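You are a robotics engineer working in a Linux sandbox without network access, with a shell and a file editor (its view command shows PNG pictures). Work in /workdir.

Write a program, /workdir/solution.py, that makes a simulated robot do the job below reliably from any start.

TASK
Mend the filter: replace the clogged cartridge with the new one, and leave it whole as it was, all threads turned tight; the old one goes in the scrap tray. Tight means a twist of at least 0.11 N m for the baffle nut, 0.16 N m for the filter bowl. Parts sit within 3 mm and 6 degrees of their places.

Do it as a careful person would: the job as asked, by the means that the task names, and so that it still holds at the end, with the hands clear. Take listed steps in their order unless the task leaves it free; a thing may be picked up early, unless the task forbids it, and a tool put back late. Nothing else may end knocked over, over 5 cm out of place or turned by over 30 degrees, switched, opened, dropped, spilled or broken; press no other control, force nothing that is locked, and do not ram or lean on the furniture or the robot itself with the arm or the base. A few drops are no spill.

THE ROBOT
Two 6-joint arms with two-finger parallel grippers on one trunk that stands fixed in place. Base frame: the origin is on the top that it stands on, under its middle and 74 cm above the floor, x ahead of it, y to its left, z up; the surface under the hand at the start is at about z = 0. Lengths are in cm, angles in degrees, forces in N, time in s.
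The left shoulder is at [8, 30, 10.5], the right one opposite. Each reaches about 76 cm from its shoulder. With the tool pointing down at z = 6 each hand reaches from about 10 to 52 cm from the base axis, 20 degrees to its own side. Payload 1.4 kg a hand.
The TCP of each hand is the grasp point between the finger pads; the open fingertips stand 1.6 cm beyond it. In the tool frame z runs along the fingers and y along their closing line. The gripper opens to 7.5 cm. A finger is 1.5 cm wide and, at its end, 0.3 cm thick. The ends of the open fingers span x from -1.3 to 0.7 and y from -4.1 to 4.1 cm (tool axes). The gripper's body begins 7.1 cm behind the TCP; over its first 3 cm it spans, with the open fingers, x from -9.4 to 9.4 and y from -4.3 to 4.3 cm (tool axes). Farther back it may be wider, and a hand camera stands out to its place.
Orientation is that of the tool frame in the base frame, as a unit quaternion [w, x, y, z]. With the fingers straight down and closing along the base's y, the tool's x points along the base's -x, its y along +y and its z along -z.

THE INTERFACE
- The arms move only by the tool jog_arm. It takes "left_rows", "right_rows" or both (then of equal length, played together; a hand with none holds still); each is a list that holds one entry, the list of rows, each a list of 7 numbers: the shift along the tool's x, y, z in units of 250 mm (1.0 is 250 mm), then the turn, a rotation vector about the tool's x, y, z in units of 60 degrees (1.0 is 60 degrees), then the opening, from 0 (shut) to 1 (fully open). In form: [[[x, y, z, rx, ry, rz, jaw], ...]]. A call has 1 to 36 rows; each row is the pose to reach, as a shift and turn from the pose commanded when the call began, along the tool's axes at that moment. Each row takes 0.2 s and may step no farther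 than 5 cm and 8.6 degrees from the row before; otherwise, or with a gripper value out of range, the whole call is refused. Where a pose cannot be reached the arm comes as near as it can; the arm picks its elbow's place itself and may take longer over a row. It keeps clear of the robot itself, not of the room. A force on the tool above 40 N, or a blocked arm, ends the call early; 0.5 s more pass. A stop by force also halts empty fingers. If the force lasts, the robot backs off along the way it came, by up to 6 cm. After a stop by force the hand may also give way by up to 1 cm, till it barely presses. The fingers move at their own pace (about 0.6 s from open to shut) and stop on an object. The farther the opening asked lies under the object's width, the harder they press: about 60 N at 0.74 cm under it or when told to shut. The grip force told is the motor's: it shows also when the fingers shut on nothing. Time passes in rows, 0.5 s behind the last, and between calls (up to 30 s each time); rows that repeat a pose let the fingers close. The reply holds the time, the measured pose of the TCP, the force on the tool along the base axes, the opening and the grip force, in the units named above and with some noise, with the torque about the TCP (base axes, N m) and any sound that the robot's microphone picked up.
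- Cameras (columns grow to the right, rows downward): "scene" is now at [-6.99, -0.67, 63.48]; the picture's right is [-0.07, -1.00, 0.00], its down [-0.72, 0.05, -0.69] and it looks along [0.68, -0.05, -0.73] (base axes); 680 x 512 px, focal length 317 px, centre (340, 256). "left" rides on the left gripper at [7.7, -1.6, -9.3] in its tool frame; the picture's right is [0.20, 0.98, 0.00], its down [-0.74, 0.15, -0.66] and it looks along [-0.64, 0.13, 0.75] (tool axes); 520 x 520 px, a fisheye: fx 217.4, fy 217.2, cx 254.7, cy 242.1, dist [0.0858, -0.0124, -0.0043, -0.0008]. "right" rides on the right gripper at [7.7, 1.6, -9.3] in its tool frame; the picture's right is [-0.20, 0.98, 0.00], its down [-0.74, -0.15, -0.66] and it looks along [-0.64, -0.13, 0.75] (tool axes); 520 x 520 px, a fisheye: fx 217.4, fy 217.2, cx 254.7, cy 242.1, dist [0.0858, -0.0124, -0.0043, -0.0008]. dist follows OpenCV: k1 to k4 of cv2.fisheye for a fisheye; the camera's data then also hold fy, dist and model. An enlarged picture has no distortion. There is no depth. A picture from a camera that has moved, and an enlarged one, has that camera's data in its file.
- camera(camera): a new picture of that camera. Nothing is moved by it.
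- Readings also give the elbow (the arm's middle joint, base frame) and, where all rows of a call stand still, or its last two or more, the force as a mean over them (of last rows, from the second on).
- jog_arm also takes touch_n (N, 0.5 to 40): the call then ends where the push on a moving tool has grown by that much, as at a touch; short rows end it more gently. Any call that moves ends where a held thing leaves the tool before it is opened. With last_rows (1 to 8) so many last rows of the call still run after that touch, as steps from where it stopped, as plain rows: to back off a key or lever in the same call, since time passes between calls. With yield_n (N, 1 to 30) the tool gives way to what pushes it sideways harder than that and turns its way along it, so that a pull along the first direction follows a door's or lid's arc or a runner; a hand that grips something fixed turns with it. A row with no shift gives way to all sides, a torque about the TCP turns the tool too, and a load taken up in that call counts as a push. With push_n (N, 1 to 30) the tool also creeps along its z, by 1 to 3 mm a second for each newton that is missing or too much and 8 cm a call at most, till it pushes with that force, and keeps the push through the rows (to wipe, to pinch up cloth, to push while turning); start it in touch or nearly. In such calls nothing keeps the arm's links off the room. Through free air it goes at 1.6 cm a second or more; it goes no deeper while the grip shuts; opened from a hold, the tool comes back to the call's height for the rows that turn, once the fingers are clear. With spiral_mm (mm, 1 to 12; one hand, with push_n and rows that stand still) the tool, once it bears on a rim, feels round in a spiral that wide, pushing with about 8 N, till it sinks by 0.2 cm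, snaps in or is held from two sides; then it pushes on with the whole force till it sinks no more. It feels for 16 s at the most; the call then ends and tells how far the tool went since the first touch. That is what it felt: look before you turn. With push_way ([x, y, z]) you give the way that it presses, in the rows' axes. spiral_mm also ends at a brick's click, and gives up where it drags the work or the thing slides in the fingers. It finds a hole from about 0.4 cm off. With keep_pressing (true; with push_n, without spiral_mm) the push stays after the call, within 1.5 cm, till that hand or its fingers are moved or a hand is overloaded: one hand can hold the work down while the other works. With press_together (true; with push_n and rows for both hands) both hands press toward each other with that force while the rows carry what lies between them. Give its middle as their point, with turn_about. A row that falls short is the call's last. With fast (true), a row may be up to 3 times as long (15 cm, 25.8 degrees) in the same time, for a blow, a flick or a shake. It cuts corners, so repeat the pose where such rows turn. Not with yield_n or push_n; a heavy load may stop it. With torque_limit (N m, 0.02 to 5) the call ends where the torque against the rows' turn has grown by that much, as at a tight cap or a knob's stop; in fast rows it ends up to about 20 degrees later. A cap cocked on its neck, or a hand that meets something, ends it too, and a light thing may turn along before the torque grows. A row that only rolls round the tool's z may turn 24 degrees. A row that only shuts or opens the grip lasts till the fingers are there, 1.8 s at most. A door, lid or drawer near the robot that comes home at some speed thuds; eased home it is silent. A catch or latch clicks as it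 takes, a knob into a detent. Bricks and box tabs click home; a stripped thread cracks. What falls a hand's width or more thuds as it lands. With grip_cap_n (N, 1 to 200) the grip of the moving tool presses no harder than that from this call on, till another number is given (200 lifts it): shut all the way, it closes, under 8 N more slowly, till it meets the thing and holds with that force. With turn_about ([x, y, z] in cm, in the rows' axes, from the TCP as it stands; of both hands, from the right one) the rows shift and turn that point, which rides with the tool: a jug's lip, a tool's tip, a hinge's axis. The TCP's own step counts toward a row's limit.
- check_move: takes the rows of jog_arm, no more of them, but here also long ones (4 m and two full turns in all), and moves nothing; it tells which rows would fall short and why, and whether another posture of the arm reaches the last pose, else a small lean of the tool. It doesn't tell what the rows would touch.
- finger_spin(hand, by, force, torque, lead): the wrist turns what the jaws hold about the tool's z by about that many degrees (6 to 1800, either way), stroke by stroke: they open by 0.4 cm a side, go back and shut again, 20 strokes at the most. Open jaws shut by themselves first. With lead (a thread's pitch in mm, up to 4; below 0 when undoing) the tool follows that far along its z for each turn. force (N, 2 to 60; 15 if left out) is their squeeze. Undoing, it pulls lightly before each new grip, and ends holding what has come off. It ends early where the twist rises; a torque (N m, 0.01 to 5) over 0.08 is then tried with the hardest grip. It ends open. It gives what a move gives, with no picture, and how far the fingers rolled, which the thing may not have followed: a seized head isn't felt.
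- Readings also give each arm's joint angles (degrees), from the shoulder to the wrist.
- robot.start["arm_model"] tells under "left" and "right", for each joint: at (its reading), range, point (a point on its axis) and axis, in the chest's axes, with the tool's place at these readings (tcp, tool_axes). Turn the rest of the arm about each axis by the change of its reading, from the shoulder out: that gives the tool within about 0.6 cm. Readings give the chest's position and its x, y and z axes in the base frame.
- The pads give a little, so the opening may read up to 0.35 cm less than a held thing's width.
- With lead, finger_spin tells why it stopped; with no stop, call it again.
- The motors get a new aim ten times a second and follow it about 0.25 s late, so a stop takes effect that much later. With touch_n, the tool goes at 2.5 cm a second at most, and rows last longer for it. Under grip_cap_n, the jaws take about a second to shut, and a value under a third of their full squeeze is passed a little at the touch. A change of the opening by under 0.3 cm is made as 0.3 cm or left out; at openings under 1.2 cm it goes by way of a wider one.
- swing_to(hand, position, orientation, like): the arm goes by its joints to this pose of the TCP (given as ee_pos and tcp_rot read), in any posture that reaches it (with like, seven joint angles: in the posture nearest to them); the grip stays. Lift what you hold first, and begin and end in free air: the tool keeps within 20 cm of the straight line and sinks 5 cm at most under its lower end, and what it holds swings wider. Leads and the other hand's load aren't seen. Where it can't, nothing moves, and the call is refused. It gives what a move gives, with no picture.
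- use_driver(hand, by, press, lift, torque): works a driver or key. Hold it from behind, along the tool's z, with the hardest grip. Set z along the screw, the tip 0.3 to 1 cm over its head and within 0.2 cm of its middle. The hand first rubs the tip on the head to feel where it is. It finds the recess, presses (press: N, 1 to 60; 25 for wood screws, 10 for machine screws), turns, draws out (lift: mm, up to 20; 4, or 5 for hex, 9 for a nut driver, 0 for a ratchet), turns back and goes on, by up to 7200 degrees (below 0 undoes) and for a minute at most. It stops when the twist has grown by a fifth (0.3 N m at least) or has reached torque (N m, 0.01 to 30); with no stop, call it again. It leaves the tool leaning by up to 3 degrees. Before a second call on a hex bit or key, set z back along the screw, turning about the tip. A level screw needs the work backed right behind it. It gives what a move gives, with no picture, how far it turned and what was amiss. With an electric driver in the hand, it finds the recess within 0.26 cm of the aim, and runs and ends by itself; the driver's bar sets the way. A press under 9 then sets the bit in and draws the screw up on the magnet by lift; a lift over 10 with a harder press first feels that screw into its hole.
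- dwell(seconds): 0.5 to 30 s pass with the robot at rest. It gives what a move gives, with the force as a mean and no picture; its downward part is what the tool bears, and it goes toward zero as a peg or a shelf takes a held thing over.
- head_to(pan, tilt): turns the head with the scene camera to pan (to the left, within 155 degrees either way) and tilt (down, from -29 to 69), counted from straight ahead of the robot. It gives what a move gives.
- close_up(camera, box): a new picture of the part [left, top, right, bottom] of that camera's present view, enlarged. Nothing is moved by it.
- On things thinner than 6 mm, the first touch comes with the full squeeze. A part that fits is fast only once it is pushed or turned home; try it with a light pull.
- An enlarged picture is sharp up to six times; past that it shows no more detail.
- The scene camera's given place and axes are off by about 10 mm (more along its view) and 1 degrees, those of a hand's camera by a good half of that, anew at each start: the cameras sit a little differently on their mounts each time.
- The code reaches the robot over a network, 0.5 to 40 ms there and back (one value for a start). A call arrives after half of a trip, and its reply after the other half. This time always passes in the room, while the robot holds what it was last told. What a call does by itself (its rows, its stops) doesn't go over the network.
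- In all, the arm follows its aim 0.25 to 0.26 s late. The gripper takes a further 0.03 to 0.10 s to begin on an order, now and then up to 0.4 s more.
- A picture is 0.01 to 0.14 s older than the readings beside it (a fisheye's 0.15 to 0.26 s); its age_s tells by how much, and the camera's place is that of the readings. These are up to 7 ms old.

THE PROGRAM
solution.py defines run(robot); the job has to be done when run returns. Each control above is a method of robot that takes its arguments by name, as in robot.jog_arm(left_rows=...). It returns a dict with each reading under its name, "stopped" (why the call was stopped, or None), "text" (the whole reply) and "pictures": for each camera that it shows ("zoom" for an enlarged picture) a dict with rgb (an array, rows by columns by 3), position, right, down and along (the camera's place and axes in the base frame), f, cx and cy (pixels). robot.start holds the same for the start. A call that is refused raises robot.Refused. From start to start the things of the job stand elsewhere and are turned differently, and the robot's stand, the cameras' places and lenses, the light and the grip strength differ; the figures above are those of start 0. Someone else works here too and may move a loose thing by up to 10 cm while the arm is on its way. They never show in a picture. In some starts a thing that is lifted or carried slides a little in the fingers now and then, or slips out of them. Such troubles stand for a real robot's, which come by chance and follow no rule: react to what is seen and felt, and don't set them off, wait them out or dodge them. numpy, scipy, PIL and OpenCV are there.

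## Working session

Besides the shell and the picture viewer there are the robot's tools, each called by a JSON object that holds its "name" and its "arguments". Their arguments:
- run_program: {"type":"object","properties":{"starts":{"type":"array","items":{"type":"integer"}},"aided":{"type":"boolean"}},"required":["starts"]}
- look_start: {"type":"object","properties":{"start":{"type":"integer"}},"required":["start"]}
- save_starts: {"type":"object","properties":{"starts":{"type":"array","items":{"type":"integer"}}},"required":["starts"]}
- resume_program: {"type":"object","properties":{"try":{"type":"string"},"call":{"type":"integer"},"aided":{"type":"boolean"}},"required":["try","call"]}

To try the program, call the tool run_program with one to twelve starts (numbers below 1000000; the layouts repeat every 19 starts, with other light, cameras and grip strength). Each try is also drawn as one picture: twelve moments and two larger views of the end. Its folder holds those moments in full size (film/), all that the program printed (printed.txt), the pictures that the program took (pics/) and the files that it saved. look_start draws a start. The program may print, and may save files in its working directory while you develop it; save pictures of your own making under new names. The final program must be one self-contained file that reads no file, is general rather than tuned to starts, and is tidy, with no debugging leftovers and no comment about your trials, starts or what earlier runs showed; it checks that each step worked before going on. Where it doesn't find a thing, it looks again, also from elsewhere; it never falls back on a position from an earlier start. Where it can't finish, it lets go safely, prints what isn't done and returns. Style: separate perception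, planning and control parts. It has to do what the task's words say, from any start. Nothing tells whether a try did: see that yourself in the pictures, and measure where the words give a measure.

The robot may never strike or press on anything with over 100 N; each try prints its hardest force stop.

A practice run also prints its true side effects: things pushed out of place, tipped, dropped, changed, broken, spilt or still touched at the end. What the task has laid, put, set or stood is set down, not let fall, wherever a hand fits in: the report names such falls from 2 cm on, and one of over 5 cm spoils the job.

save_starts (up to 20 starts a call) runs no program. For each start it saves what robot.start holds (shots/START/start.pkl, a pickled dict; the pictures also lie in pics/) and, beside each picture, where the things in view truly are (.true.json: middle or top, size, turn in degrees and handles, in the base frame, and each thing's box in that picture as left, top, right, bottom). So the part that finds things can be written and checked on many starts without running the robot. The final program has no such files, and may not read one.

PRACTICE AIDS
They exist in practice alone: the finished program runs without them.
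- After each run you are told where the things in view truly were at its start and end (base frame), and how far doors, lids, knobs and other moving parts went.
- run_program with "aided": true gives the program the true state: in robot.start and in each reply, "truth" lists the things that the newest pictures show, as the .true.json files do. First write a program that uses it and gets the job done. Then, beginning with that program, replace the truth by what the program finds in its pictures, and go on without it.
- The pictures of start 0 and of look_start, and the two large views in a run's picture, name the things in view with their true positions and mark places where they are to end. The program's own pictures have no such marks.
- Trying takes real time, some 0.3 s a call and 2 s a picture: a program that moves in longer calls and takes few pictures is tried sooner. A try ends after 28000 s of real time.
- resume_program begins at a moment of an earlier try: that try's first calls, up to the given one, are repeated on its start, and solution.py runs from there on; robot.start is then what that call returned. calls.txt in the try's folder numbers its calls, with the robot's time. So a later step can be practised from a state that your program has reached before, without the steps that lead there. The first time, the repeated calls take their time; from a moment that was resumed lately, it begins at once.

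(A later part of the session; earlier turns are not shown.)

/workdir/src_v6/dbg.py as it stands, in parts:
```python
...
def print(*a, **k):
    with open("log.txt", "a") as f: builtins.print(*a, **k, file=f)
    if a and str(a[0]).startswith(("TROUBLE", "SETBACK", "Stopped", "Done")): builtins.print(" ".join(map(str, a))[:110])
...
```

```bash
cd /workdir; for r in 034_start53 034_start52 035_start61; do echo "=== $r"; n=$(grep -n "STEP put_on filter bowl" runs/$r/log.txt | head -1 | cut -d: -f1); sed -n "$((n-14)),$((n+52))p" runs/$r/log.txt | cut -c1-190 | sed -E 's/lag \[[^]]*\] //; s/IN ERR/E/' | awk 'NR<=15 || NR>30'; done
```

```text
=== 034_start53
   l t897 1 [0.06 0.56 10.64 y-102 l19 s-0] F -2 1 -0.6 Tz 0.01 w 3.58 0  
   l t902 18 [-0.28 -0.20 10.48 y17 l20 s-1] F -1 1 -0.7 Tz -0.01 w 3.58 0  
   l t903 1 [-0.34 -0.12 10.50 y17 l20 s-0] F -1 1 0.8 Tz 0.0 w 2.35 27  
   l t907 18 [-0.32 0.27 10.55 y-45 l20 s-0] F 1 0 0.1 Tz -0.04 w 2.35 28 stopped in row 11 (left hand): the torque grew by the amount asked E [-0.08
   l t908 1 [-0.33 0.30 10.51 y-47 l20 s-0] F -1 1 2.2 Tz 0.11 w 2.35 27  E [-0.09  0.14 -0.02] y32.0 t0
   l t909 1 [-0.30 0.36 10.53 y-48 l20 s-0] F -2 1 0.3 Tz 0.16 w 2.35 27  E [-0.06  0.1   0.  ] y31.0 t0
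   l t910 1 [-0.32 0.35 10.53 y-48 l20 s-0] F -2 1 0.1 Tz 0.15 w 2.35 27  E [-0.09  0.09  0.  ] y31.0 t0
   l t912 1 [-0.35 0.35 10.53 y-49 l20 s-0] F 1 -1 2.4 Tz 0.19 w 2.35 28  E [-0.12  0.08  0.  ] y30.0 t0
   l t913 1 [-0.33 0.36 10.53 y-50 l20 s-0] F 1 -1 2.8 Tz 0.23 w 2.35 27  E [-0.1   0.09  0.  ] y29.0 t0
TIGHT baffle nut stroke 18 +68 Tz 0.23 drag 0.02
   l t914 1 [-0.23 0.34 10.44 y-51 l20 s-0] F -0 0 0.2 Tz 0.05 w 4.56 0  
   l t915 2 [-0.04 0.30 12.66 y-52 l20 s0] F -2 2 -0.8 Tz 0.02 w 4.56 0  
  fix l [0.06 0.07 0.04|-0.0 0.1 0.0] sd 0.20
  CONFIRM baffle nut [0.09 0.08 8.3 ] score 0.59 ERR [0.09 0.08 0.05] y29.0 t0
STEP put_on filter bowl t915 cpu 22 head (array([0. , 0. , 5.2]), -91.0, 0)
   l t936 1 [-0.13 0.08 15.03 y-42 l20 s-0] F 0 1 -0.6 Tz -0.02 w 4.2 22  E [0.03 0.03 0.08] y121.0 t0
   l t937 1 [-0.15 0.08 15.03 y-42 l20 s-0] F 0 -0 -0.2 Tz -0.02 w 4.2 21  E [0.01 0.03 0.09] y121.0 t0
   l t938 1 [-0.19 0.15 14.92 y-42 l20 s-0] F 1 -1 0.2 Tz 0.03 w 4.2 22  E [0.07 0.   0.08] y121.0 t0
   l t941 10 [-0.03 0.20 10.41 y-42 l19 s-0] F -0 0 0.5 Tz 0.0 w 4.2 21  E [0.14 0.05 0.06] y121.0 t0
   l t943 3 [-0.07 0.21 10.32 y-42 l19 s-0] F 0 0 -0.2 Tz -0.02 w 4.2 22  E [ 0.1  -0.04  0.07] y121.0 t0
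   l t944 3 [-0.08 0.24 10.05 y-42 l19 s-0] F 2 -2 0.5 Tz -0.01 w 4.2 22  E [ 0.09 -0.01  0.11] y121.0 t1
   l t946 3 [-0.16 0.30 9.78 y-42 l19 s-0] F 2 -2 0.6 Tz -0.01 w 4.2 22  E [0.11 0.05 0.13] y121.0 t0
   l t947 3 [-0.13 0.19 9.76 y-42 l20 s-0] F -0 1 -0.4 Tz -0.02 w 4.2 22  E [ 0.04 -0.06  0.01] y121.0 t0
   l t949 3 [-0.17 0.21 9.56 y-42 l20 s-0] F 2 -2 0.1 Tz 0.03 w 4.2 22  E [ 0.1  -0.04  0.11] y121.0 t0
   l t950 3 [-0.22 0.16 9.35 y-42 l20 s-0] F 1 -1 0.4 Tz -0.02 w 4.2 21  E [ 0.15 -0.08  0.11] y124.0 t2
   l t952 3 [-0.22 0.20 9.34 y-42 l20 s-0] F 2 -2 1.7 Tz -0.02 w 4.2 21  E [ 0.24 -0.04  0.1 ] y124.0 t2
   l t954 3 [-0.16 0.15 9.25 y-42 l20 s-0] F 0 -0 2.4 Tz -0.02 w 4.2 22  E [ 0.2  -0.09  0.01] y123.0 t1
   l t955 3 [-0.21 -0.01 9.20 y-42 l20 s-0] F 2 -0 5.4 Tz -0.02 w 4.2 22  E [ 0.05 -0.15  0.06] y123.0 t1
  SEAT filter bowl [0. 0.] at [ 0.11 -0.18] above rest 0.06 ERR [ 0.05 -0.15  0.06] y123.0 t1
   l t959 9 [-0.03 0.12 9.12 y-101 l20 s-0] F -2 2 6.8 Tz 0.06 w 4.2 21  E [-0.08 -0.1  -0.02] y64.0 t0
  fix l [0.03 -0.01 0.07|-0.0 -0.0 0.1] sd 0.68
   l t960 1 [-0.03 0.13 9.23 y-101 l20 s-0] F 1 -0 1.1 Tz 0.02 w 5.5 0  
   l t965 17 [-0.05 0.20 8.73 y17 l21 s1] F 0 0 0.2 Tz -0.02 w 5.5 0  
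  fix l [-0.01 -0.05 0.01|-0.0 0.0 -0.1] sd 0.11
  CONFIRM filter bowl [0.38 0.02 4.87] score 0.26 ERR [ 0.38  0.02 -0.03] y64.0 t0
   l t966 1 [-0.17 0.06 9.25 y18 l20 s0] F -2 3 -1.2 Tz -0.03 w 5.5 0  
   l t967 1 [-0.17 -0.10 9.16 y18 l20 s0] F 0 -0 -0.2 Tz -0.01 w 5.5 0  
   l t968 1 [-0.18 -0.13 9.15 y18 l20 s0] F -0 0 0.1 Tz -0.02 w 4.2 22  
   l t974 18 [-0.01 0.28 9.13 y-101 l20 s-0] F -3 3 2.9 Tz 0.03 w 4.2 22  E [-0.05  0.07  0.05] y-55.0 t0
   l t976 1 [0.00 0.32 9.12 y-101 l20 s-0] F 1 -0 0.8 Tz -0.01 w 5.52 0  
   l t980 18 [-0.25 -0.21 8.82 y17 l20 s-0] F -2 3 -1.2 Tz -0.04 w 5.52 0  
   l t982 1 [-0.29 -0.21 8.81 y17 l20 s0] F -1 2 -0.2 Tz -0.04 w 4.22 22  
   l t987 18 [0.04 0.40 8.88 y-102 l20 s-0] F -2 2 0.2 Tz 0.05 w 4.22 22  E [-0.02  0.16  0.07] y-175.0 t0
   l t988 1 [0.06 0.35 8.83 y-102 l20 s-0] F 1 -1 0.6 Tz 0.03 w 5.52 0  
   l t993 18 [-0.07 -0.27 9.21 y17 l20 s-1] F -0 1 -0.7 Tz -0.02 w 5.52 0  
   l t994 1 [-0.19 -0.11 9.18 y17 l20 s-0] F -1 1 0.3 Tz -0.01 w 4.22 22  
   l t999 18 [-0.04 0.25 9.12 y-102 l20 s-0] F -2 3 3.6 Tz 0.03 w 4.22 22  E [-0.09  0.05 -0.02] y66.0 t0
   l t1000 1 [-0.03 0.32 9.14 y-101 l20 s-0] F 1 -0 0.8 Tz -0.02 w 5.52 0  
   l t1005 18 [-0.09 -0.35 8.59 y17 l20 s-1] F -2 2 -0.7 Tz -0.01 w 5.52 0  
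   l t1006 1 [-0.12 -0.11 8.57 y17 l20 s0] F -1 2 -0.1 Tz 0.0 w 4.25 23  
   l t1011 18 [-0.01 0.21 8.72 y-102 l20 s-0] F -3 2 -4.0 Tz 0.06 w 4.25 22  E [-0.04  0.16  0.12] y-53.0 t1
   l t1012 1 [0.01 0.26 8.71 y-102 l20 s-0] F -1 1 -1.3 Tz -0.02 w 5.54 0  
=== 034_start52
   l t908 18 [-0.34 -0.15 10.56 y22 l20 s0] F -2 2 -1.1 Tz -0.02 w 3.65 0  
   l t909 1 [-0.34 -0.14 10.58 y22 l20 s-0] F 1 -0 0.6 Tz 0.02 w 2.35 27  
   l t913 18 [-0.27 0.31 10.62 y-44 l20 s-0] F -1 -1 -0.6 Tz -0.01 w 2.35 27 stopped in row 11 (left hand): the torque grew by the amount asked E [-
   l t914 1 [-0.26 0.36 10.59 y-45 l20 s-0] F 0 -1 3.6 Tz 0.12 w 2.35 27  E [-0.    0.1  -0.02] y-28.0 t0
   l t915 1 [-0.28 0.33 10.61 y-46 l20 s-0] F -2 1 0.5 Tz 0.13 w 2.35 26  E [-0.03  0.07 -0.  ] y-28.0 t0
   l t916 1 [-0.27 0.33 10.62 y-47 l20 s-0] F -2 1 -0.3 Tz 0.15 w 2.35 27  E [-0.03  0.06  0.  ] y-29.0 t0
   l t918 1 [-0.25 0.36 10.62 y-48 l20 s-0] F -2 0 -0.3 Tz 0.22 w 2.35 27  E [-0.01  0.09  0.  ] y-30.0 t0
   l t919 1 [-0.23 0.37 10.62 y-49 l20 s-0] F -2 -0 0.1 Tz 0.2 w 2.35 27  E [-0.1  0.1  0. ] y-31.0 t0
   l t920 1 [-0.22 0.35 10.64 y-50 l20 s-0] F -2 -0 0.2 Tz 0.25 w 2.35 27  E [-0.1   0.07  0.03] y-32.0 t0
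TIGHT baffle nut stroke 18 +72 Tz 0.25 drag 0.02
   l t921 1 [-0.23 0.31 10.61 y-51 l20 s0] F -0 -0 -0.2 Tz 0.01 w 4.55 0  
   l t922 2 [-0.13 0.30 12.46 y-51 l20 s0] F -0 0 -0.9 Tz 0.01 w 4.55 0  
  fix l [0.11 0.04 -0.02|0.0 -0.0 0.2] sd 0.19
  CONFIRM baffle nut [ 0.03 -0.03  8.3 ] score 0.59 ERR [ 0.03 -0.03  0.05] y-32.0 t0
STEP put_on filter bowl t922 cpu 24 head (array([0. , 0. , 5.2]), -91.0, 0)
   l t946 1 [-0.01 0.17 14.89 y-38 l20 s0] F -0 0 -0.3 Tz -0.01 w 4.32 22  E [-0.06 -0.05 -0.1 ] y87.0 t0
   l t947 1 [-0.03 0.10 14.87 y-38 l20 s0] F -2 1 -2.1 Tz 0.02 w 4.32 21  E [-0.08 -0.12 -0.12] y87.0 t1
   l t948 1 [-0.26 0.21 14.78 y-38 l20 s0] F 3 -2 0.8 Tz -0.04 w 4.32 22  E [-0.11 -0.11 -0.11] y87.0 t0
   l t951 9 [-0.17 -0.09 10.33 y-38 l20 s0] F -0 1 0.8 Tz -0.03 w 4.32 21  E [-0.12 -0.1  -0.16] y88.0 t0
   l t952 3 [-0.17 -0.03 10.18 y-37 l20 s0] F 0 -0 0.2 Tz 0.01 w 4.32 21  E [-0.02 -0.04 -0.11] y88.0 t0
   l t954 3 [-0.14 0.02 10.03 y-37 l20 s0] F 0 -0 0.5 Tz -0.01 w 4.32 21  E [ 0.01  0.01 -0.16] y88.0 t0
   l t956 3 [-0.20 0.04 9.88 y-37 l20 s0] F 1 -1 0.3 Tz 0.0 w 4.32 21  E [-0.04  0.03 -0.11] y88.0 t0
   l t957 3 [-0.22 0.08 9.73 y-37 l20 s0] F -0 0 -0.6 Tz -0.01 w 4.32 22  E [ 0.03 -0.03 -0.06] y88.0 t0
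   l t959 3 [-0.25 0.10 9.54 y-37 l20 s0] F 2 -2 0.1 Tz 0.01 w 4.32 22  E [ 0.   -0.01 -0.05] y88.0 t0
   l t960 3 [-0.26 0.13 9.36 y-37 l20 s0] F 0 -1 0.6 Tz 0.04 w 4.32 21  E [-0.    0.02 -0.13] y88.0 t0
   l t962 3 [-0.24 0.10 9.19 y-37 l20 s0] F 1 -1 -0.7 Tz -0.02 w 4.29 21  E [ 0.01 -0.01 -0.1 ] y89.0 t1
   l t963 3 [-0.20 0.15 9.15 y-37 l20 s0] F 1 -0 -1.5 Tz -0.05 w 4.29 20  E [ 0.05  0.04 -0.04] y89.0 t0
   l t965 3 [-0.14 0.20 9.11 y-37 l20 s0] F 2 -1 4.3 Tz 0.01 w 4.29 21  E [ 0.01  0.09 -0.08] y89.0 t0
  SEAT filter bowl [0. 0.] at [-0.05  0.06] above rest -0.08 ERR [ 0.01  0.09 -0.08] y89.0 t0
   l t969 9 [-0.09 0.15 9.10 y-97 l20 s0] F -3 1 1.3 Tz 0.02 w 4.29 21  E [-0.11 -0.04 -0.09] y30.0 t0
  fix l [0.05 0.00 0.02|0.0 0.1 0.3] sd 0.68
   l t970 1 [-0.01 0.23 9.04 y-97 l20 s0] F -2 1 -0.1 Tz -0.01 w 5.51 0  
   l t974 18 [-0.08 -0.16 9.12 y22 l20 s0] F -2 2 -1.2 Tz -0.01 w 5.51 0  
  fix l [0.01 -0.09 0.07|0.0 -0.2 -0.1] sd 0.14
  CONFIRM filter bowl [0.39 0.08 4.87] score 0.41 ERR [ 0.39  0.08 -0.03] y30.0 t0
   l t976 1 [-0.27 -0.05 9.06 y22 l20 s0] F 2 -2 0.8 Tz 0.0 w 5.51 0  
   l t977 1 [-0.19 -0.07 9.07 y23 l20 s-0] F -2 2 -0.8 Tz -0.03 w 5.51 0  
   l t978 1 [-0.16 -0.06 9.08 y23 l20 s-0] F 0 -0 -0.2 Tz 0.01 w 4.29 21  
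   l t984 18 [-0.02 0.28 9.12 y-97 l20 s-0] F -2 1 0.7 Tz 0.04 w 4.29 21  E [-0.14  0.22  0.01] y-90.0 t1
   l t984 1 [-0.03 0.23 9.03 y-98 l20 s-0] F 2 -1 1.3 Tz -0.02 w 5.51 0  
   l t989 18 [-0.16 -0.15 9.11 y22 l20 s-0] F -2 2 -0.5 Tz -0.01 w 5.51 0  
   l t990 1 [-0.21 -0.10 9.11 y22 l20 s0] F -0 -0 0.1 Tz 0.01 w 4.29 21  
   l t996 18 [-0.06 0.26 9.08 y-97 l20 s-0] F -2 1 5.3 Tz 0.06 w 4.29 22  E [-0.19  0.03 -0.03] y152.0 t0
   l t997 1 [0.05 0.15 8.87 y-97 l20 s-0] F -0 -0 1.9 Tz -0.01 w 5.48 0  
   l t1002 18 [-0.15 -0.11 9.04 y22 l20 s-0] F 1 0 -0.1 Tz 0.01 w 5.48 0  
   l t1003 1 [-0.07 -0.06 9.04 y23 l20 s-0] F -0 0 0.3 Tz -0.03 w 4.26 21  
   l t1010 18 [-0.05 0.19 9.04 y-97 l20 s-0] F -4 2 0.0 Tz 0.06 w 4.26 21  E [-0.17  0.1   0.03] y33.0 t0
   l t1010 1 [-0.14 0.19 8.90 y-97 l20 s-0] F 1 -1 0.8 Tz 0.02 w 5.48 0  
   l t1015 18 [-0.11 -0.05 8.87 y22 l20 s0] F -2 2 -0.8 Tz -0.01 w 5.48 0  
   l t1017 1 [-0.09 -0.05 8.85 y22 l20 s0] F -0 0 0.2 Tz 0.0 w 4.26 21  
   l t1022 18 [-0.04 0.20 8.88 y-97 l20 s0] F -3 1 -0.0 Tz 0.03 w 4.26 21  E [-0.15  0.1   0.1 ] y-87.0 t0
   l t1023 1 [0.08 0.13 8.93 y-97 l20 s-0] F -1 0 -0.4 Tz 0.0 w 5.48 0  
=== 035_start61
   l t1017 1 [-0.31 -0.06 10.51 y14 l20 s-0] F -0 1 0.2 Tz -0.01 w 2.39 26  
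   l t1021 18 [-0.25 0.24 10.52 y-38 l20 s-0] F -0 1 -1.0 Tz -0.03 w 2.39 26 stopped in row 9 (left hand): the torque grew by the amount asked E [-0
   l t1022 1 [-0.22 0.27 10.55 y-40 l20 s-0] F 1 -2 1.2 Tz 0.09 w 2.39 26  E [0.02 0.06 0.  ] y85.0 t0
   l t1023 1 [-0.21 0.26 10.54 y-43 l20 s-0] F 2 -2 1.6 Tz 0.16 w 2.38 26  E [0.03 0.04 0.09] y85.0 t0
   l t1024 1 [-0.19 0.28 10.54 y-44 l20 s-0] F 2 -3 1.7 Tz 0.18 w 2.37 25  E [0.04 0.05 0.09] y85.0 t0
   l t1026 1 [-0.12 0.31 10.54 y-45 l20 s-0] F 1 -2 1.0 Tz 0.09 w 2.37 24  E [0.1  0.08 0.09] y85.0 t0
   l t1027 1 [-0.15 0.22 10.59 y-48 l20 s-0] F -2 2 -3.1 Tz 0.19 w 2.35 24  E [ 0.06 -0.01  0.14] y84.0 t0
   l t1028 1 [-0.16 0.21 10.57 y-49 l20 s-0] F -1 0 -1.1 Tz 0.19 w 2.35 26  E [ 0.05 -0.03  0.12] y83.0 t0
   l t1029 1 [-0.13 0.25 10.59 y-49 l20 s-0] F 0 -2 0.4 Tz 0.26 w 2.35 26  E [0.07 0.   0.14] y83.0 t0
TIGHT baffle nut stroke 18 +63 Tz 0.26 drag 0.03
   l t1030 1 [-0.18 0.33 10.49 y-51 l20 s-0] F 1 -3 1.1 Tz 0.01 w 4.65 0  
   l t1032 2 [-0.17 0.28 12.49 y-51 l20 s-0] F -1 1 -1.4 Tz 0.04 w 4.65 0  
  fix l [-0.52 -0.58 -0.31|0.0 -2.1 0.1] sd 0.30
  CONFIRM baffle nut [ 0.04 -0.    8.3 ] score 0.57 ERR [ 0.04 -0.    0.05] y83.0 t0
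STEP put_on filter bowl t1032 cpu 30 head (array([0. , 0. , 5.2]), -91.0, 0)
   l t1056 16 [-0.29 0.08 18.93 y-46 l28 s-0] F 1 -1 0.2 Tz -0.03 w 4.2 26  E [-0.03  0.02 -0.05] y89.0 t1
  fix l [0.01 0.05 0.03|-0.0 0.1 -0.2] sd 0.24
  HOLD filter bowl 0.20 score 0.50 expected ERR [-0.07  0.01 -0.03] y89.0 t1
   l t1058 4 [-0.15 0.12 15.17 y-46 l28 s-0] F 1 -2 0.8 Tz 0.0 w 4.2 26  E [ 0.   -0.04 -0.01] y89.0 t1
  fix l [0.07 0.17 0.01|-0.1 0.2 -0.0] sd 0.22
  HOLD filter bowl 0.20 score 0.55 expected ERR [ 0.01  0.   -0.03] y89.0 t1
   l t1061 10 [-0.02 0.25 10.22 y-46 l28 s-0] F 0 -0 0.7 Tz 0.0 w 4.2 26  E [-0.06 -0.02 -0.06] y89.0 t1
   l t1062 3 [-0.06 0.20 10.11 y-46 l28 s-0] F -1 1 -0.8 Tz 0.02 w 4.2 26  E [-0.1   0.04 -0.07] y89.0 t1
   l t1064 3 [-0.04 0.24 10.05 y-46 l28 s-0] F 0 -1 0.2 Tz 0.0 w 4.2 26  E [-0.08  0.08 -0.03] y89.0 t1
   l t1066 3 [-0.05 0.22 9.86 y-46 l28 s-0] F -1 1 -1.1 Tz 0.0 w 4.2 26  E [-0.1  -0.04 -0.12] y89.0 t1
   l t1067 3 [-0.02 0.26 9.69 y-46 l28 s-0] F 0 0 -1.0 Tz 0.05 w 4.2 26  E [-0.06 -0.   -0.09] y89.0 t1
   l t1069 3 [-0.04 0.23 9.66 y-46 l28 s-0] F 0 -0 0.2 Tz -0.01 w 4.2 26  E [-0.08  0.07 -0.12] y89.0 t1
   l t1070 3 [-0.08 0.24 9.53 y-46 l28 s-0] F 1 -1 0.5 Tz -0.02 w 4.2 26  E [-0.02 -0.02 -0.05] y89.0 t1
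   l t1072 3 [-0.04 0.22 9.36 y-46 l28 s-0] F -0 0 0.6 Tz 0.01 w 4.2 26  E [ 0.01 -0.04 -0.12] y89.0 t1
   l t1073 3 [-0.07 0.22 9.15 y-46 l28 s-0] F 1 -2 4.4 Tz 0.04 w 4.2 25  E [-0.01  0.06 -0.03] y89.0 t1
  SEAT filter bowl [0. 0.] at [0.01 0.09] above rest -0.03 ERR [-0.01  0.06 -0.03] y89.0 t1
   l t1077 9 [0.02 0.26 9.18 y-106 l28 s0] F -2 1 1.1 Tz 0.07 w 4.2 26  E [-0.14  0.04  0.  ] y29.0 t0
  fix l [0.87 1.25 -0.19|0.2 3.0 -0.2] sd 0.51
   l t1078 1 [0.06 0.11 9.07 y-106 l28 s0] F -2 2 -0.4 Tz 0.0 w 5.6 0  
   l t1082 18 [-0.16 -0.23 9.13 y14 l28 s-0] F -1 3 -0.9 Tz 0.0 w 5.6 0  
  fix l [0.08 -0.22 -0.01|0.2 -0.1 0.0] sd 0.16
  CONFIRM filter bowl [0.5  0.14 4.87] score 0.50 ERR [ 0.5   0.14 -0.03] y29.0 t0
   l t1084 1 [-0.24 -0.14 9.01 y14 l28 s-0] F 1 -1 0.0 Tz 0.01 w 5.6 0  
   l t1085 1 [-0.35 0.02 9.17 y14 l28 s0] F -0 0 -0.2 Tz 0.01 w 5.6 0  
   l t1086 1 [-0.35 0.01 9.17 y14 l28 s0] F 0 1 0.2 Tz 0.0 w 5.6 0  
   l t1087 1 [-0.27 -0.06 8.97 y14 l28 s-0] F 0 -1 0.0 Tz 0.04 w 5.6 0  
   l t1089 1 [-0.24 -0.01 8.98 y14 l28 s-0] F -0 -0 0.7 Tz -0.01 w 4.21 21  
   l t1094 18 [0.12 0.45 9.02 y-105 l28 s-0] F -3 3 -1.2 Tz 0.04 w 4.21 21  E [0.06 0.23 0.1 ] y-91.0 t0
   l t1095 1 [0.12 0.44 9.02 y-105 l28 s-0] F -2 1 -0.1 Tz 0.06 w 5.61 0  
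   l t1100 18 [-0.34 -0.34 9.04 y14 l28 s-1] F -2 3 -1.1 Tz -0.01 w 5.61 0  
   l t1101 1 [-0.36 -0.14 9.01 y14 l28 s-0] F -0 1 0.3 Tz 0.0 w 4.21 21  
   l t1108 18 [0.04 0.39 9.00 y-105 l28 s-0] F -3 2 1.2 Tz 0.09 w 4.21 21  E [-0.07  0.02 -0.01] y150.0 t0
   l t1109 1 [0.06 0.24 8.97 y-106 l28 s-0] F 1 -0 1.1 Tz 0.02 w 5.61 0  
   l t1114 18 [-0.34 -0.22 8.87 y14 l28 s-1] F -1 2 -0.6 Tz 0.01 w 5.61 0  
   l t1116 1 [-0.37 -0.06 8.83 y14 l28 s-0] F -0 1 0.4 Tz -0.01 w 4.21 26  
   l t1122 18 [0.09 0.38 8.92 y-105 l27 s-0] F -4 3 -1.6 Tz 0.02 w 4.21 25  E [-0.11  0.12  0.13] y31.0 t1
   l t1123 1 [0.20 0.25 8.92 y-105 l27 s-0] F -2 1 -0.6 Tz 0.04 w 5.61 0  
```

```bash
cd /workdir; cat > dev/t61.py <<'P'
import pickle,glob,sys,numpy as np
def load(f):
    with open(f,"rb") as h:
        while True:
            try: yield pickle.load(h)
            except EOFError: return
for d in sys.argv[1:]:
    d="/workdir/runs/"+d
    steps=[l.split() for l in open(d+"/log.txt") if l.startswith("STEP")]
    tb=[float(next(w for w in s if w[0]=="t" and w[1:].isdigit())[1:]) for s in steps if "bowl" in s and "filter" in s and "put_on" in s][0]
    print(d)
    for r in load(d+"/log.pkl"):
        if tb-3<r["t"]<tb+70 and r["truth"]:
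            g={x["name"]:x for x in r["truth"]}
            print("  t%.0f"%r["t"],r["name"],r["part"],[(n,g[n]["centre"],g[n]["yaw"],g[n]["tilt"]) for n in ("baffle nut","filter bowl","cartridge") if n in g])
P
python3 dev/t61.py 034_start53 034_start52 035_start61
```

```text
/workdir/runs/034_start53
  t915 confirm baffle nut [('baffle nut', [34.0, 4.0, 9.0], 29.0, 0), ('filter bowl', [26.3, 14.6, 5.5], 112.0, 0), ('cartridge', [34.0, 4.0, 6.6], -39.0, 0)]
  t918 confirm filter bowl [('baffle nut', [34.0, 4.0, 9.0], 29.0, 0), ('filter bowl', [26.3, 14.6, 5.5], 112.0, 0), ('cartridge', [34.0, 4.0, 6.6], -39.0, 0)]
  t932 hold filter bowl [('baffle nut', [34.0, 4.0, 9.0], 29.0, 0), ('filter bowl', [34.0, 4.1, 19.3], 121.0, 0), ('cartridge', [34.0, 4.0, 6.6], -39.0, 0)]
  t934 hold filter bowl [('baffle nut', [34.0, 4.0, 9.0], 29.0, 0), ('filter bowl', [33.9, 4.0, 15.3], 121.0, 1), ('cartridge', [34.0, 4.0, 6.6], -39.0, 0)]
  t965 confirm filter bowl [('baffle nut', [34.0, 4.0, 9.1], 107.0, 0), ('filter bowl', [34.0, 4.0, 9.6], 64.0, 0), ('cartridge', [34.0, 4.0, 6.6], -19.0, 0)]
/workdir/runs/034_start52
  t922 confirm baffle nut [('baffle nut', [34.0, 9.0, 9.0], -32.0, 0), ('filter bowl', [40.2, 29.9, 5.5], 125.0, 0), ('cartridge', [34.0, 9.0, 6.6], 84.0, 0)]
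  t927 confirm filter bowl [('baffle nut', [34.0, 9.0, 9.0], -32.0, 0), ('filter bowl', [40.2, 29.9, 5.5], 125.0, 0), ('cartridge', [34.0, 9.0, 6.6], 84.0, 0)]
  t941 hold filter bowl [('baffle nut', [34.0, 9.0, 9.0], -32.0, 0), ('filter bowl', [33.8, 8.9, 19.7], 88.0, 0), ('cartridge', [34.0, 9.0, 6.6], 84.0, 0)]
  t943 hold filter bowl [('baffle nut', [34.0, 9.0, 9.0], -32.0, 0), ('filter bowl', [34.0, 9.0, 15.4], 88.0, 1), ('cartridge', [34.0, 9.0, 6.6], 84.0, 0)]
  t974 confirm filter bowl [('baffle nut', [34.0, 9.0, 9.0], -20.0, 0), ('filter bowl', [34.0, 9.0, 9.6], 30.0, 0), ('cartridge', [34.0, 8.9, 6.6], 90.0, 0)]
/workdir/runs/035_start61
  t1032 confirm baffle nut [('baffle nut', [34.0, -1.0, 9.0], 83.0, 0), ('filter bowl', [26.6, -11.7, 5.5], 73.0, 0), ('cartridge', [34.0, -1.0, 6.6], -124.0, 0)]
  t1036 confirm filter bowl [('baffle nut', [34.0, -1.0, 9.0], 83.0, 0), ('filter bowl', [26.6, -11.7, 5.5], 73.0, 0), ('cartridge', [34.0, -1.0, 6.6], -124.0, 0)]
  t1037 confirm filter bowl [('baffle nut', [34.0, -1.0, 9.0], 83.0, 0), ('filter bowl', [26.6, -11.7, 5.5], 73.0, 0), ('cartridge', [34.0, -1.0, 6.6], -124.0, 0)]
  t1056 hold filter bowl [('baffle nut', [34.0, -1.0, 9.0], 83.0, 0), ('filter bowl', [33.9, -1.1, 19.4], 89.0, 1), ('cartridge', [34.0, -1.0, 6.6], -124.0, 0)]
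  t1058 hold filter bowl [('baffle nut', [34.0, -1.0, 9.0], 83.0, 0), ('filter bowl', [34.0, -1.0, 15.6], 89.0, 1), ('cartridge', [34.0, -1.0, 6.6], -124.0, 0)]
  t1082 confirm filter bowl [('baffle nut', [34.0, -1.0, 9.0], 86.0, 0), ('filter bowl', [34.0, -1.0, 9.6], 29.0, 0), ('cartridge', [34.0, -1.0, 6.6], -122.0, 0)]
```

```bash
cd /workdir; cat > dev/probe.py <<'P'
def run(robot):
    s = robot.start
    print("at resume:", s["t"], s["left_torque"], s["left_ft_force"], s["left_gripper_width"], s["left_ee_pos"])
    r = robot.camera(camera="left")
    print([(t["name"], t["centre"], t["yaw"], t["tilt"]) for t in r.get("truth", []) if t["name"] in ("baffle nut", "cartridge", "filter bowl", "filter head")])
P
cp dev/probe.py solution.py
```

```text
(no output)
```

{"name": "resume_program", "arguments": {"try": "038_start126", "call": 529, "aided": true}}

```text
start 126: the program ran to its end; ended at 1070 s after 1 calls; force stops 0; side effects: filter bowl is still touched; picture: runs/041_start126/film.png
truly, at the start (base frame, cm): cartridge middle [29.0, 6.7, 2.5], turned -6.0 degrees; baffle nut middle [34.0, 14.0, 9.0], turned -90.0 degrees; filter bowl middle [34.0, 14.0, 9.0], turned -90.0 degrees; bowl guard middle [34.0, 14.0, 7.9], turned -90.0 degrees; clogged cartridge middle [34.0, 14.0, 6.6], turned -90.0 degrees; scrap tray top [38.5, -3.5, 1.2], turned -90.0 degrees; yellow cloth middle [26.6, -33.0, 1.7], its own corners [[36.7, -30.4, 0.8], [34.6, -38.5, 0.1], [21.4, -36.5, 0.1], [21.7, -22.9, 0.1]], 29% lying open; filter head middle [34.0, 14.0, 5.2], turned -90.0 degrees; filter service board middle [34.0, 14.0, 1.0], turned -90.0 degrees; filter leaflet middle [59.9, 19.2, 13.3], turned -96.0 degrees; scrap tray middle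 [38.5, -3.5, 2.2], turned -90.0 degrees; grey t-shirt middle [30.7, 61.7, 4.4], its own corners (two of the hem, then the upper outer ends) [[31.6, 52.3, 0.4], [28.8, 62.7, 0.2], [43.6, 53.6, 1.2], [24.8, 54.8, 0.1]], the middle of its top edge [34.0, 72.7, 0.4], 12% lying open
truly, at the end (base frame, cm): cartridge middle [34.0, 14.1, 6.6], turned 53.0 degrees; baffle nut middle [34.0, 14.1, 9.1], turned 92.0 degrees; filter bowl middle [34.0, 14.1, 9.6], turned 85.0 degrees; bowl guard middle [33.5, 28.0, 3.7], turned -62.0 degrees; clogged cartridge middle [39.4, -3.6, 2.9], turned -63.0 degrees; scrap tray top [38.5, -3.5, 1.2], turned -90.0 degrees; filter head middle [34.0, 14.1, 5.2], turned -90.0 degrees; filter service board middle [34.0, 14.0, 1.0], turned -90.0 degrees; scrap tray middle [38.5, -3.5, 2.2], turned -90.0 degrees; yellow cloth middle [26.6, -33.0, 1.7], its own corners [[36.7, -30.4, 0.8], [34.6, -38.5, 0.1], [21.4, -36.5, 0.1], [21.7, -22.9, 0.1]], 29% lying open; filter leaflet middle [59.9, 19.2, 13.3], turned -96.0 degrees
at resume: 1070.2 [0.12, -0.04, 0.0] [1.4, -1.5, 4.4] 4.32 [34.12, 13.78, 9.09]
[('cartridge', [34.0, 14.1, 6.6], 53.0, 0), ('baffle nut', [34.0, 14.1, 9.1], 92.0, 0), ('filter bowl', [34.0, 14.1, 9.6], 85.0, 0), ('filter head', [34.0, 14.1, 5.2], -90.0, 0)]
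```

{"name": "resume_program", "arguments": {"try": "038_start126", "call": 526, "aided": true}}

```text
start 126: the program ran to its end; ended at 1066 s after 1 calls; force stops 0; side effects: filter bowl is still touched; picture: runs/042_start126/film.png
truly, at the start (base frame, cm): cartridge middle [29.0, 6.7, 2.5], turned -6.0 degrees; baffle nut middle [34.0, 14.0, 9.0], turned -90.0 degrees; filter bowl middle [34.0, 14.0, 9.0], turned -90.0 degrees; bowl guard middle [34.0, 14.0, 7.9], turned -90.0 degrees; clogged cartridge middle [34.0, 14.0, 6.6], turned -90.0 degrees; scrap tray top [38.5, -3.5, 1.2], turned -90.0 degrees; yellow cloth middle [26.6, -33.0, 1.7], its own corners [[36.7, -30.4, 0.8], [34.6, -38.5, 0.1], [21.4, -36.5, 0.1], [21.7, -22.9, 0.1]], 29% lying open; filter head middle [34.0, 14.0, 5.2], turned -90.0 degrees; filter service board middle [34.0, 14.0, 1.0], turned -90.0 degrees; filter leaflet middle [59.9, 19.2, 13.3], turned -96.0 degrees; scrap tray middle [38.5, -3.5, 2.2], turned -90.0 degrees; grey t-shirt middle [30.7, 61.7, 4.4], its own corners (two of the hem, then the upper outer ends) [[31.6, 52.3, 0.4], [28.8, 62.7, 0.2], [43.6, 53.6, 1.2], [24.8, 54.8, 0.1]], the middle of its top edge [34.0, 72.7, 0.4], 12% lying open
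truly, at the end (base frame, cm): cartridge middle [34.0, 14.0, 6.6], turned 49.0 degrees; baffle nut middle [34.0, 14.0, 9.0], turned 64.0 degrees; filter bowl middle [34.1, 14.1, 10.1], turned 86.0 degrees; bowl guard middle [33.5, 28.0, 3.7], turned -62.0 degrees; clogged cartridge middle [39.4, -3.6, 2.9], turned -63.0 degrees; scrap tray top [38.5, -3.5, 1.2], turned -90.0 degrees; filter head middle [34.0, 14.0, 5.2], turned -91.0 degrees; filter service board middle [34.0, 14.0, 1.0], turned -90.0 degrees; scrap tray middle [38.5, -3.5, 2.2], turned -90.0 degrees; yellow cloth middle [26.6, -33.0, 1.7], its own corners [[36.7, -30.4, 0.8], [34.6, -38.5, 0.1], [21.4, -36.5, 0.1], [21.7, -22.9, 0.1]], 29% lying open; filter leaflet middle [59.9, 19.2, 13.3], turned -96.0 degrees
at resume: 1065.6 [0.0, 0.0, -0.02] [-0.4, -0.1, 0.2] 4.32 [34.2, 13.86, 9.51]
[('cartridge', [34.0, 14.0, 6.6], 49.0, 0), ('baffle nut', [34.0, 14.0, 9.0], 64.0, 0), ('filter bowl', [34.1, 14.1, 10.1], 86.0, 0), ('filter head', [34.0, 14.0, 5.2], -91.0, 0)]
```

```bash
cd /workdir; cat > dev/probe2.py <<'P'
import numpy as np
from scipy.spatial.transform import Rotation
def state(r):
    g = {t["name"]: t for t in r.get("truth", [])}
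    f = lambda n: "%s %s y%.0f t%d" % (n.split()[-1][:4], g[n]["centre"], g[n]["yaw"], g[n]["tilt"]) if n in g else "-"
    heard = [l for l in r["text"].split("\n") if "heard" in l]
    return " | ".join(f(n) for n in ("baffle nut", "filter bowl", "filter head")) + " cart y%s F %s tcp %s %s" % (g.get("cartridge", {}).get("yaw"), r.get("left_mean force"), r["left_ee_pos"], heard)
def run(robot):
    r = robot.camera(camera="left")
    w, x, y, z = robot.start["left_tcp_rot"]
    R = Rotation.from_quat([x, y, z, w]).as_matrix()
    for k in range(16):
        d = (R.T @ np.array([0, 0, -0.06]) / 25).tolist()
        r = robot.jog_arm(left_rows=[[d + [0, 0, 0, 0]] * 3])
        print(k, state(r))
P
cp dev/probe2.py solution.py
```

```text
(no output)
```

{"name": "resume_program", "arguments": {"try": "038_start126", "call": 526, "aided": true}}

```text
start 126: the program ran to its end; ended at 1084 s after 17 calls; force stops 0; side effects: filter bowl is still touched; picture: runs/043_start126/film.png
truly, at the start (base frame, cm): cartridge middle [29.0, 6.7, 2.5], turned -6.0 degrees; baffle nut middle [34.0, 14.0, 9.0], turned -90.0 degrees; filter bowl middle [34.0, 14.0, 9.0], turned -90.0 degrees; bowl guard middle [34.0, 14.0, 7.9], turned -90.0 degrees; clogged cartridge middle [34.0, 14.0, 6.6], turned -90.0 degrees; scrap tray top [38.5, -3.5, 1.2], turned -90.0 degrees; yellow cloth middle [26.6, -33.0, 1.7], its own corners [[36.7, -30.4, 0.8], [34.6, -38.5, 0.1], [21.4, -36.5, 0.1], [21.7, -22.9, 0.1]], 29% lying open; filter head middle [34.0, 14.0, 5.2], turned -90.0 degrees; filter service board middle [34.0, 14.0, 1.0], turned -90.0 degrees; filter leaflet middle [59.9, 19.2, 13.3], turned -96.0 degrees; scrap tray middle [38.5, -3.5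, 2.2], turned -90.0 degrees; grey t-shirt middle [30.7, 61.7, 4.4], its own corners (two of the hem, then the upper outer ends) [[31.6, 52.3, 0.4], [28.8, 62.7, 0.2], [43.6, 53.6, 1.2], [24.8, 54.8, 0.1]], the middle of its top edge [34.0, 72.7, 0.4], 12% lying open
truly, at the end (base frame, cm): cartridge middle [34.0, 14.1, 6.6], turned 50.0 degrees; baffle nut middle [34.0, 14.0, 9.0], turned 65.0 degrees; filter bowl middle [34.0, 14.0, 9.6], turned 85.0 degrees; bowl guard middle [33.5, 28.0, 3.7], turned -62.0 degrees; clogged cartridge middle [39.4, -3.6, 2.9], turned -63.0 degrees; scrap tray top [38.5, -3.5, 1.2], turned -90.0 degrees; filter head middle [34.0, 14.0, 5.1], turned -90.0 degrees; filter service board middle [34.0, 14.0, 1.0], turned -90.0 degrees; scrap tray middle [38.5, -3.5, 2.2], turned -90.0 degrees; yellow cloth middle [26.6, -33.0, 1.7], its own corners [[36.7, -30.4, 0.8], [34.6, -38.5, 0.1], [21.4, -36.5, 0.1], [21.7, -22.9, 0.1]], 29% lying open; filter leaflet middle [59.9, 19.2, 13.3], turned -96.0 degrees
4.0, 9.0] y64 t0 | bowl [34.0, 14.1, 9.9] y86 t0 | head [34.0, 14.0, 5.2] y-91 t0 cart y49.0 F [1.24, -0.86, 0.43] tcp [34.17, 13.87, 9.37] []
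1 nut [34.0, 14.0, 9.2] y65 t1 | bowl [34.0, 14.0, 9.7] y85 t1 | head [34.0, 14.0, 5.3] y-90 t1 cart y50.0 F [-1.1, 0.7, -1.53] tcp [34.2, 13.79, 9.22] []
2 nut [34.0, 14.0, 9.2] y65 t1 | bowl [34.0, 14.0, 9.7] y85 t1 | head [34.0, 14.0, 5.3] y-90 t1 cart y50.0 F [-1.12, 0.44, -2.85] tcp [34.2, 13.79, 9.22] []
3 nut [34.0, 14.0, 9.1] y65 t0 | bowl [34.0, 14.0, 9.6] y85 t0 | head [34.0, 14.1, 5.2] y-90 t0 cart y50.0 F [1.37, -0.92, 0.36] tcp [34.14, 13.77, 9.13] []
4 nut [34.0, 14.0, 9.1] y65 t0 | bowl [34.0, 14.0, 9.6] y85 t0 | head [34.0, 14.1, 5.2] y-90 t0 cart y50.0 F [1.3, -0.4, -0.04] tcp [34.14, 13.77, 9.13] []
5 nut [34.0, 14.0, 9.1] y65 t0 | bowl [34.0, 14.0, 9.6] y85 t0 | head [34.0, 14.0, 5.2] y-90 t0 cart y50.0 F [0.48, -0.04, 4.45] tcp [34.13, 13.75, 9.11] []
6 nut [34.0, 14.1, 9.1] y65 t0 | bowl [34.0, 14.1, 9.6] y85 t0 | head [34.0, 14.1, 5.2] y-90 t0 cart y50.0 F [1.18, -0.63, 4.11] tcp [34.15, 13.82, 9.1] []
7 nut [34.0, 14.1, 9.0] y65 t0 | bowl [34.0, 14.1, 9.6] y85 t0 | head [34.0, 14.1, 5.2] y-90 t0 cart y50.0 F [0.63, -0.94, 7.49] tcp [34.13, 13.8, 9.08] []
8 nut [34.0, 14.0, 9.0] y65 t0 | bowl [34.0, 14.1, 9.6] y85 t0 | head [34.0, 14.0, 5.2] y-90 t0 cart y50.0 F [0.5, -0.78, 6.77] tcp [34.13, 13.8, 9.08] []
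9 nut [34.0, 14.1, 9.0] y65 t0 | bowl [34.0, 14.1, 9.6] y85 t0 | head [34.0, 14.0, 5.2] y-90 t0 cart y50.0 F [0.26, -0.93, 9.67] tcp [34.11, 13.78, 9.05] []
10 nut [34.0, 14.1, 9.0] y65 t0 | bowl [34.0, 14.1, 9.6] y85 t0 | head [34.0, 14.0, 5.2] y-90 t0 cart y50.0 F [0.53, -0.82, 9.19] tcp [34.11, 13.79, 9.05] []
11 nut [34.0, 14.0, 9.0] y65 t0 | bowl [34.0, 14.1, 9.6] y85 t0 | head [34.0, 14.0, 5.2] y-90 t0 cart y50.0 F [-0.35, -0.31, 11.77] tcp [34.14, 13.85, 9.03] []
12 nut [34.0, 14.0, 9.0] y65 t0 | bowl [34.0, 14.0, 9.6] y85 t0 | head [34.0, 14.0, 5.2] y-90 t0 cart y50.0 F [-0.79, 0.44, 11.39] tcp [34.14, 13.83, 9.02] []
13 nut [34.0, 14.0, 9.0] y65 t0 | bowl [34.0, 14.0, 9.6] y85 t0 | head [34.0, 14.0, 5.1] y-90 t0 cart y50.0 F [-0.96, 0.45, 14.38] tcp [34.13, 13.82, 9.0] []
14 nut [34.0, 14.0, 9.0] y65 t0 | bowl [34.0, 14.0, 9.6] y85 t0 | head [34.0, 14.0, 5.1] y-90 t0 cart y50.0 F [-0.5, 0.07, 14.27] tcp [34.14, 13.81, 9.0] []
15 nut [34.0, 14.0, 9.0] y65 t0 | bowl [34.0, 14.0, 9.6] y85 t0 | head [34.0, 14.0, 5.1] y-90 t0 cart y50.0 F [-2.51, 1.18, 15.95] tcp [34.16, 13.84, 8.97] []
```

```bash
cd /workdir; cat > dev/rig.py <<'P'
import numpy as np, builtins
from scipy.spatial.transform import Rotation
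def log(*a):
    with open("log.txt", "a") as f: builtins.print(*a, file=f)
def wrap(a): return (a + 180) % 360 - 180
class Rig:
    def __init__(self, robot, side="left"):
        self.robot, self.side = robot, side
        self.r = dict(robot.start); self.r.update(robot.camera(camera=side))
        self.jaw = 0.0
        self.aim = self.read()
    def read(self):
        w, x, y, z = self.r[self.side + "_tcp_rot"]
        m = np.eye(4); m[:3, :3] = Rotation.from_quat([x, y, z, w]).as_matrix(); m[:3, 3] = self.r[self.side + "_ee_pos"]
        return m
    def thing(self, n):
        return next((t for t in self.r["truth"] if t["name"] == n), dict(centre=[np.nan] * 3, yaw=np.nan, tilt=np.nan))
    def nut(self): return self.thing("baffle nut")["yaw"] - self.thing("filter head")["yaw"]
    def go(self, goals, rest=2, **o):
        rows = []
        for g in goals + goals[-1:] * rest:
            s = np.linalg.inv(self.aim) @ g
            rows.append([*(s[:3, 3] / 25).tolist(), *(np.degrees(Rotation.from_matrix(s[:3, :3]).as_rotvec()) / 60).tolist(), self.jaw / 7.5])
        r = self.robot.jog_arm(**{self.side + "_rows": [rows]}, **o)
        self.r.update(r)
        self.aim = self.read() if r["stopped"] else goals[-1]
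        return r
    def shift(self, d, n=3, **o):
        goals = []
        for k in range(1, n + 1):
            g = self.aim.copy(); g[:3, 3] += np.array(d) * k / n; goals.append(g)
        return self.go(goals, **o)
    def turn(self, deg, centre, **o):
        n = int(abs(deg) / 7) + 1; goals = []
        for k in range(1, n + 1):
            m = np.eye(4); m[:3, :3] = Rotation.from_rotvec([0, 0, deg * k / n], degrees=True).as_matrix()
            c = np.array([centre[0], centre[1], 0]); m[:3, 3] = c - m[:3, :3] @ c
            goals.append(m @ self.aim)
        return self.go(goals, **o)
    def jaws(self, w, cap=200):
        self.jaw = w
        return self.go([self.aim], rest=0, grip_cap_n=cap)
    def force(self): return self.r[self.side + "_mean force"]
    def state(self):
        f = lambda n: "%s %s y%.0f t%.0f" % (n.split()[-1][:4], self.thing(n)["centre"], self.thing(n)["yaw"], self.thing(n)["tilt"])
        return " | ".join(f(n) for n in ("baffle nut", "filter bowl", "filter head")) + " cart y%s F %s w%.2f" % (self.thing("cartridge")["yaw"], np.round(self.r.get(self.side + "_mean force", [0]), 0), self.r[self.side + "_gripper_width"])
P
cat > dev/x1.py <<'P'
def run(robot):
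    g = Rig(robot); rng = np.random.default_rng(1)
    for trial in range(3):
        log("trial", trial, g.state())
        for k in range(8):
            g.shift([0, 0, -0.15]); log("  down", g.state())
            if g.force()[2] > 4: break
        g.shift([0, 0, 0.2]); log("  ease", g.state())
        c = g.read()[:3, 3]
        g.turn(45, c); log("  ccw", g.state())
        g.shift([0, 0, 0.9], n=6); log("  up", g.state())
        g.turn(-45, c); log("  cw", g.state())
P
cat dev/rig.py dev/x1.py > solution.py
```

```text
(no output)
```

{"name": "resume_program", "arguments": {"try": "038_start126", "call": 526, "aided": true}}

```text
start 126: the program ran to its end; ended at 1120 s after 31 calls; force stops 0; side effects: filter bowl is still touched; picture: runs/044_start126/film.png
truly, at the start (base frame, cm): cartridge middle [29.0, 6.7, 2.5], turned -6.0 degrees; baffle nut middle [34.0, 14.0, 9.0], turned -90.0 degrees; filter bowl middle [34.0, 14.0, 9.0], turned -90.0 degrees; bowl guard middle [34.0, 14.0, 7.9], turned -90.0 degrees; clogged cartridge middle [34.0, 14.0, 6.6], turned -90.0 degrees; scrap tray top [38.5, -3.5, 1.2], turned -90.0 degrees; yellow cloth middle [26.6, -33.0, 1.7], its own corners [[36.7, -30.4, 0.8], [34.6, -38.5, 0.1], [21.4, -36.5, 0.1], [21.7, -22.9, 0.1]], 29% lying open; filter head middle [34.0, 14.0, 5.2], turned -90.0 degrees; filter service board middle [34.0, 14.0, 1.0], turned -90.0 degrees; filter leaflet middle [59.9, 19.2, 13.3], turned -96.0 degrees; scrap tray middle [38.5, -3.5, 2.2], turned -90.0 degrees; grey t-shirt middle [30.7, 61.7, 4.4], its own corners (two of the hem, then the upper outer ends) [[31.6, 52.3, 0.4], [28.8, 62.7, 0.2], [43.6, 53.6, 1.2], [24.8, 54.8, 0.1]], the middle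 of its top edge [34.0, 72.7, 0.4], 12% lying open
truly, at the end (base frame, cm): cartridge middle [33.2, 14.3, 7.0], turned 50.0 degrees; baffle nut middle [32.8, 14.4, 9.5], turned 65.0 degrees; filter bowl middle [32.4, 14.6, 10.1], turned 17.0 degrees; bowl guard middle [33.5, 28.0, 3.7], turned -62.0 degrees; clogged cartridge middle [39.4, -3.5, 2.9], turned -63.0 degrees; scrap tray top [38.5, -3.5, 1.2], turned -90.0 degrees; filter head middle [33.4, 14.2, 5.6], turned -90.0 degrees; filter service board middle [34.0, 14.0, 1.0], turned -90.0 degrees; scrap tray middle [38.5, -3.5, 2.2], turned -90.0 degrees; yellow cloth middle [26.6, -33.0, 1.7], its own corners [[36.7, -30.4, 0.8], [34.6, -38.5, 0.1], [21.4, -36.5, 0.1], [21.7, -22.9, 0.1]], 29% lying open; filter leaflet middle [59.9, 19.2, 13.3], turned -96.0 degrees
```

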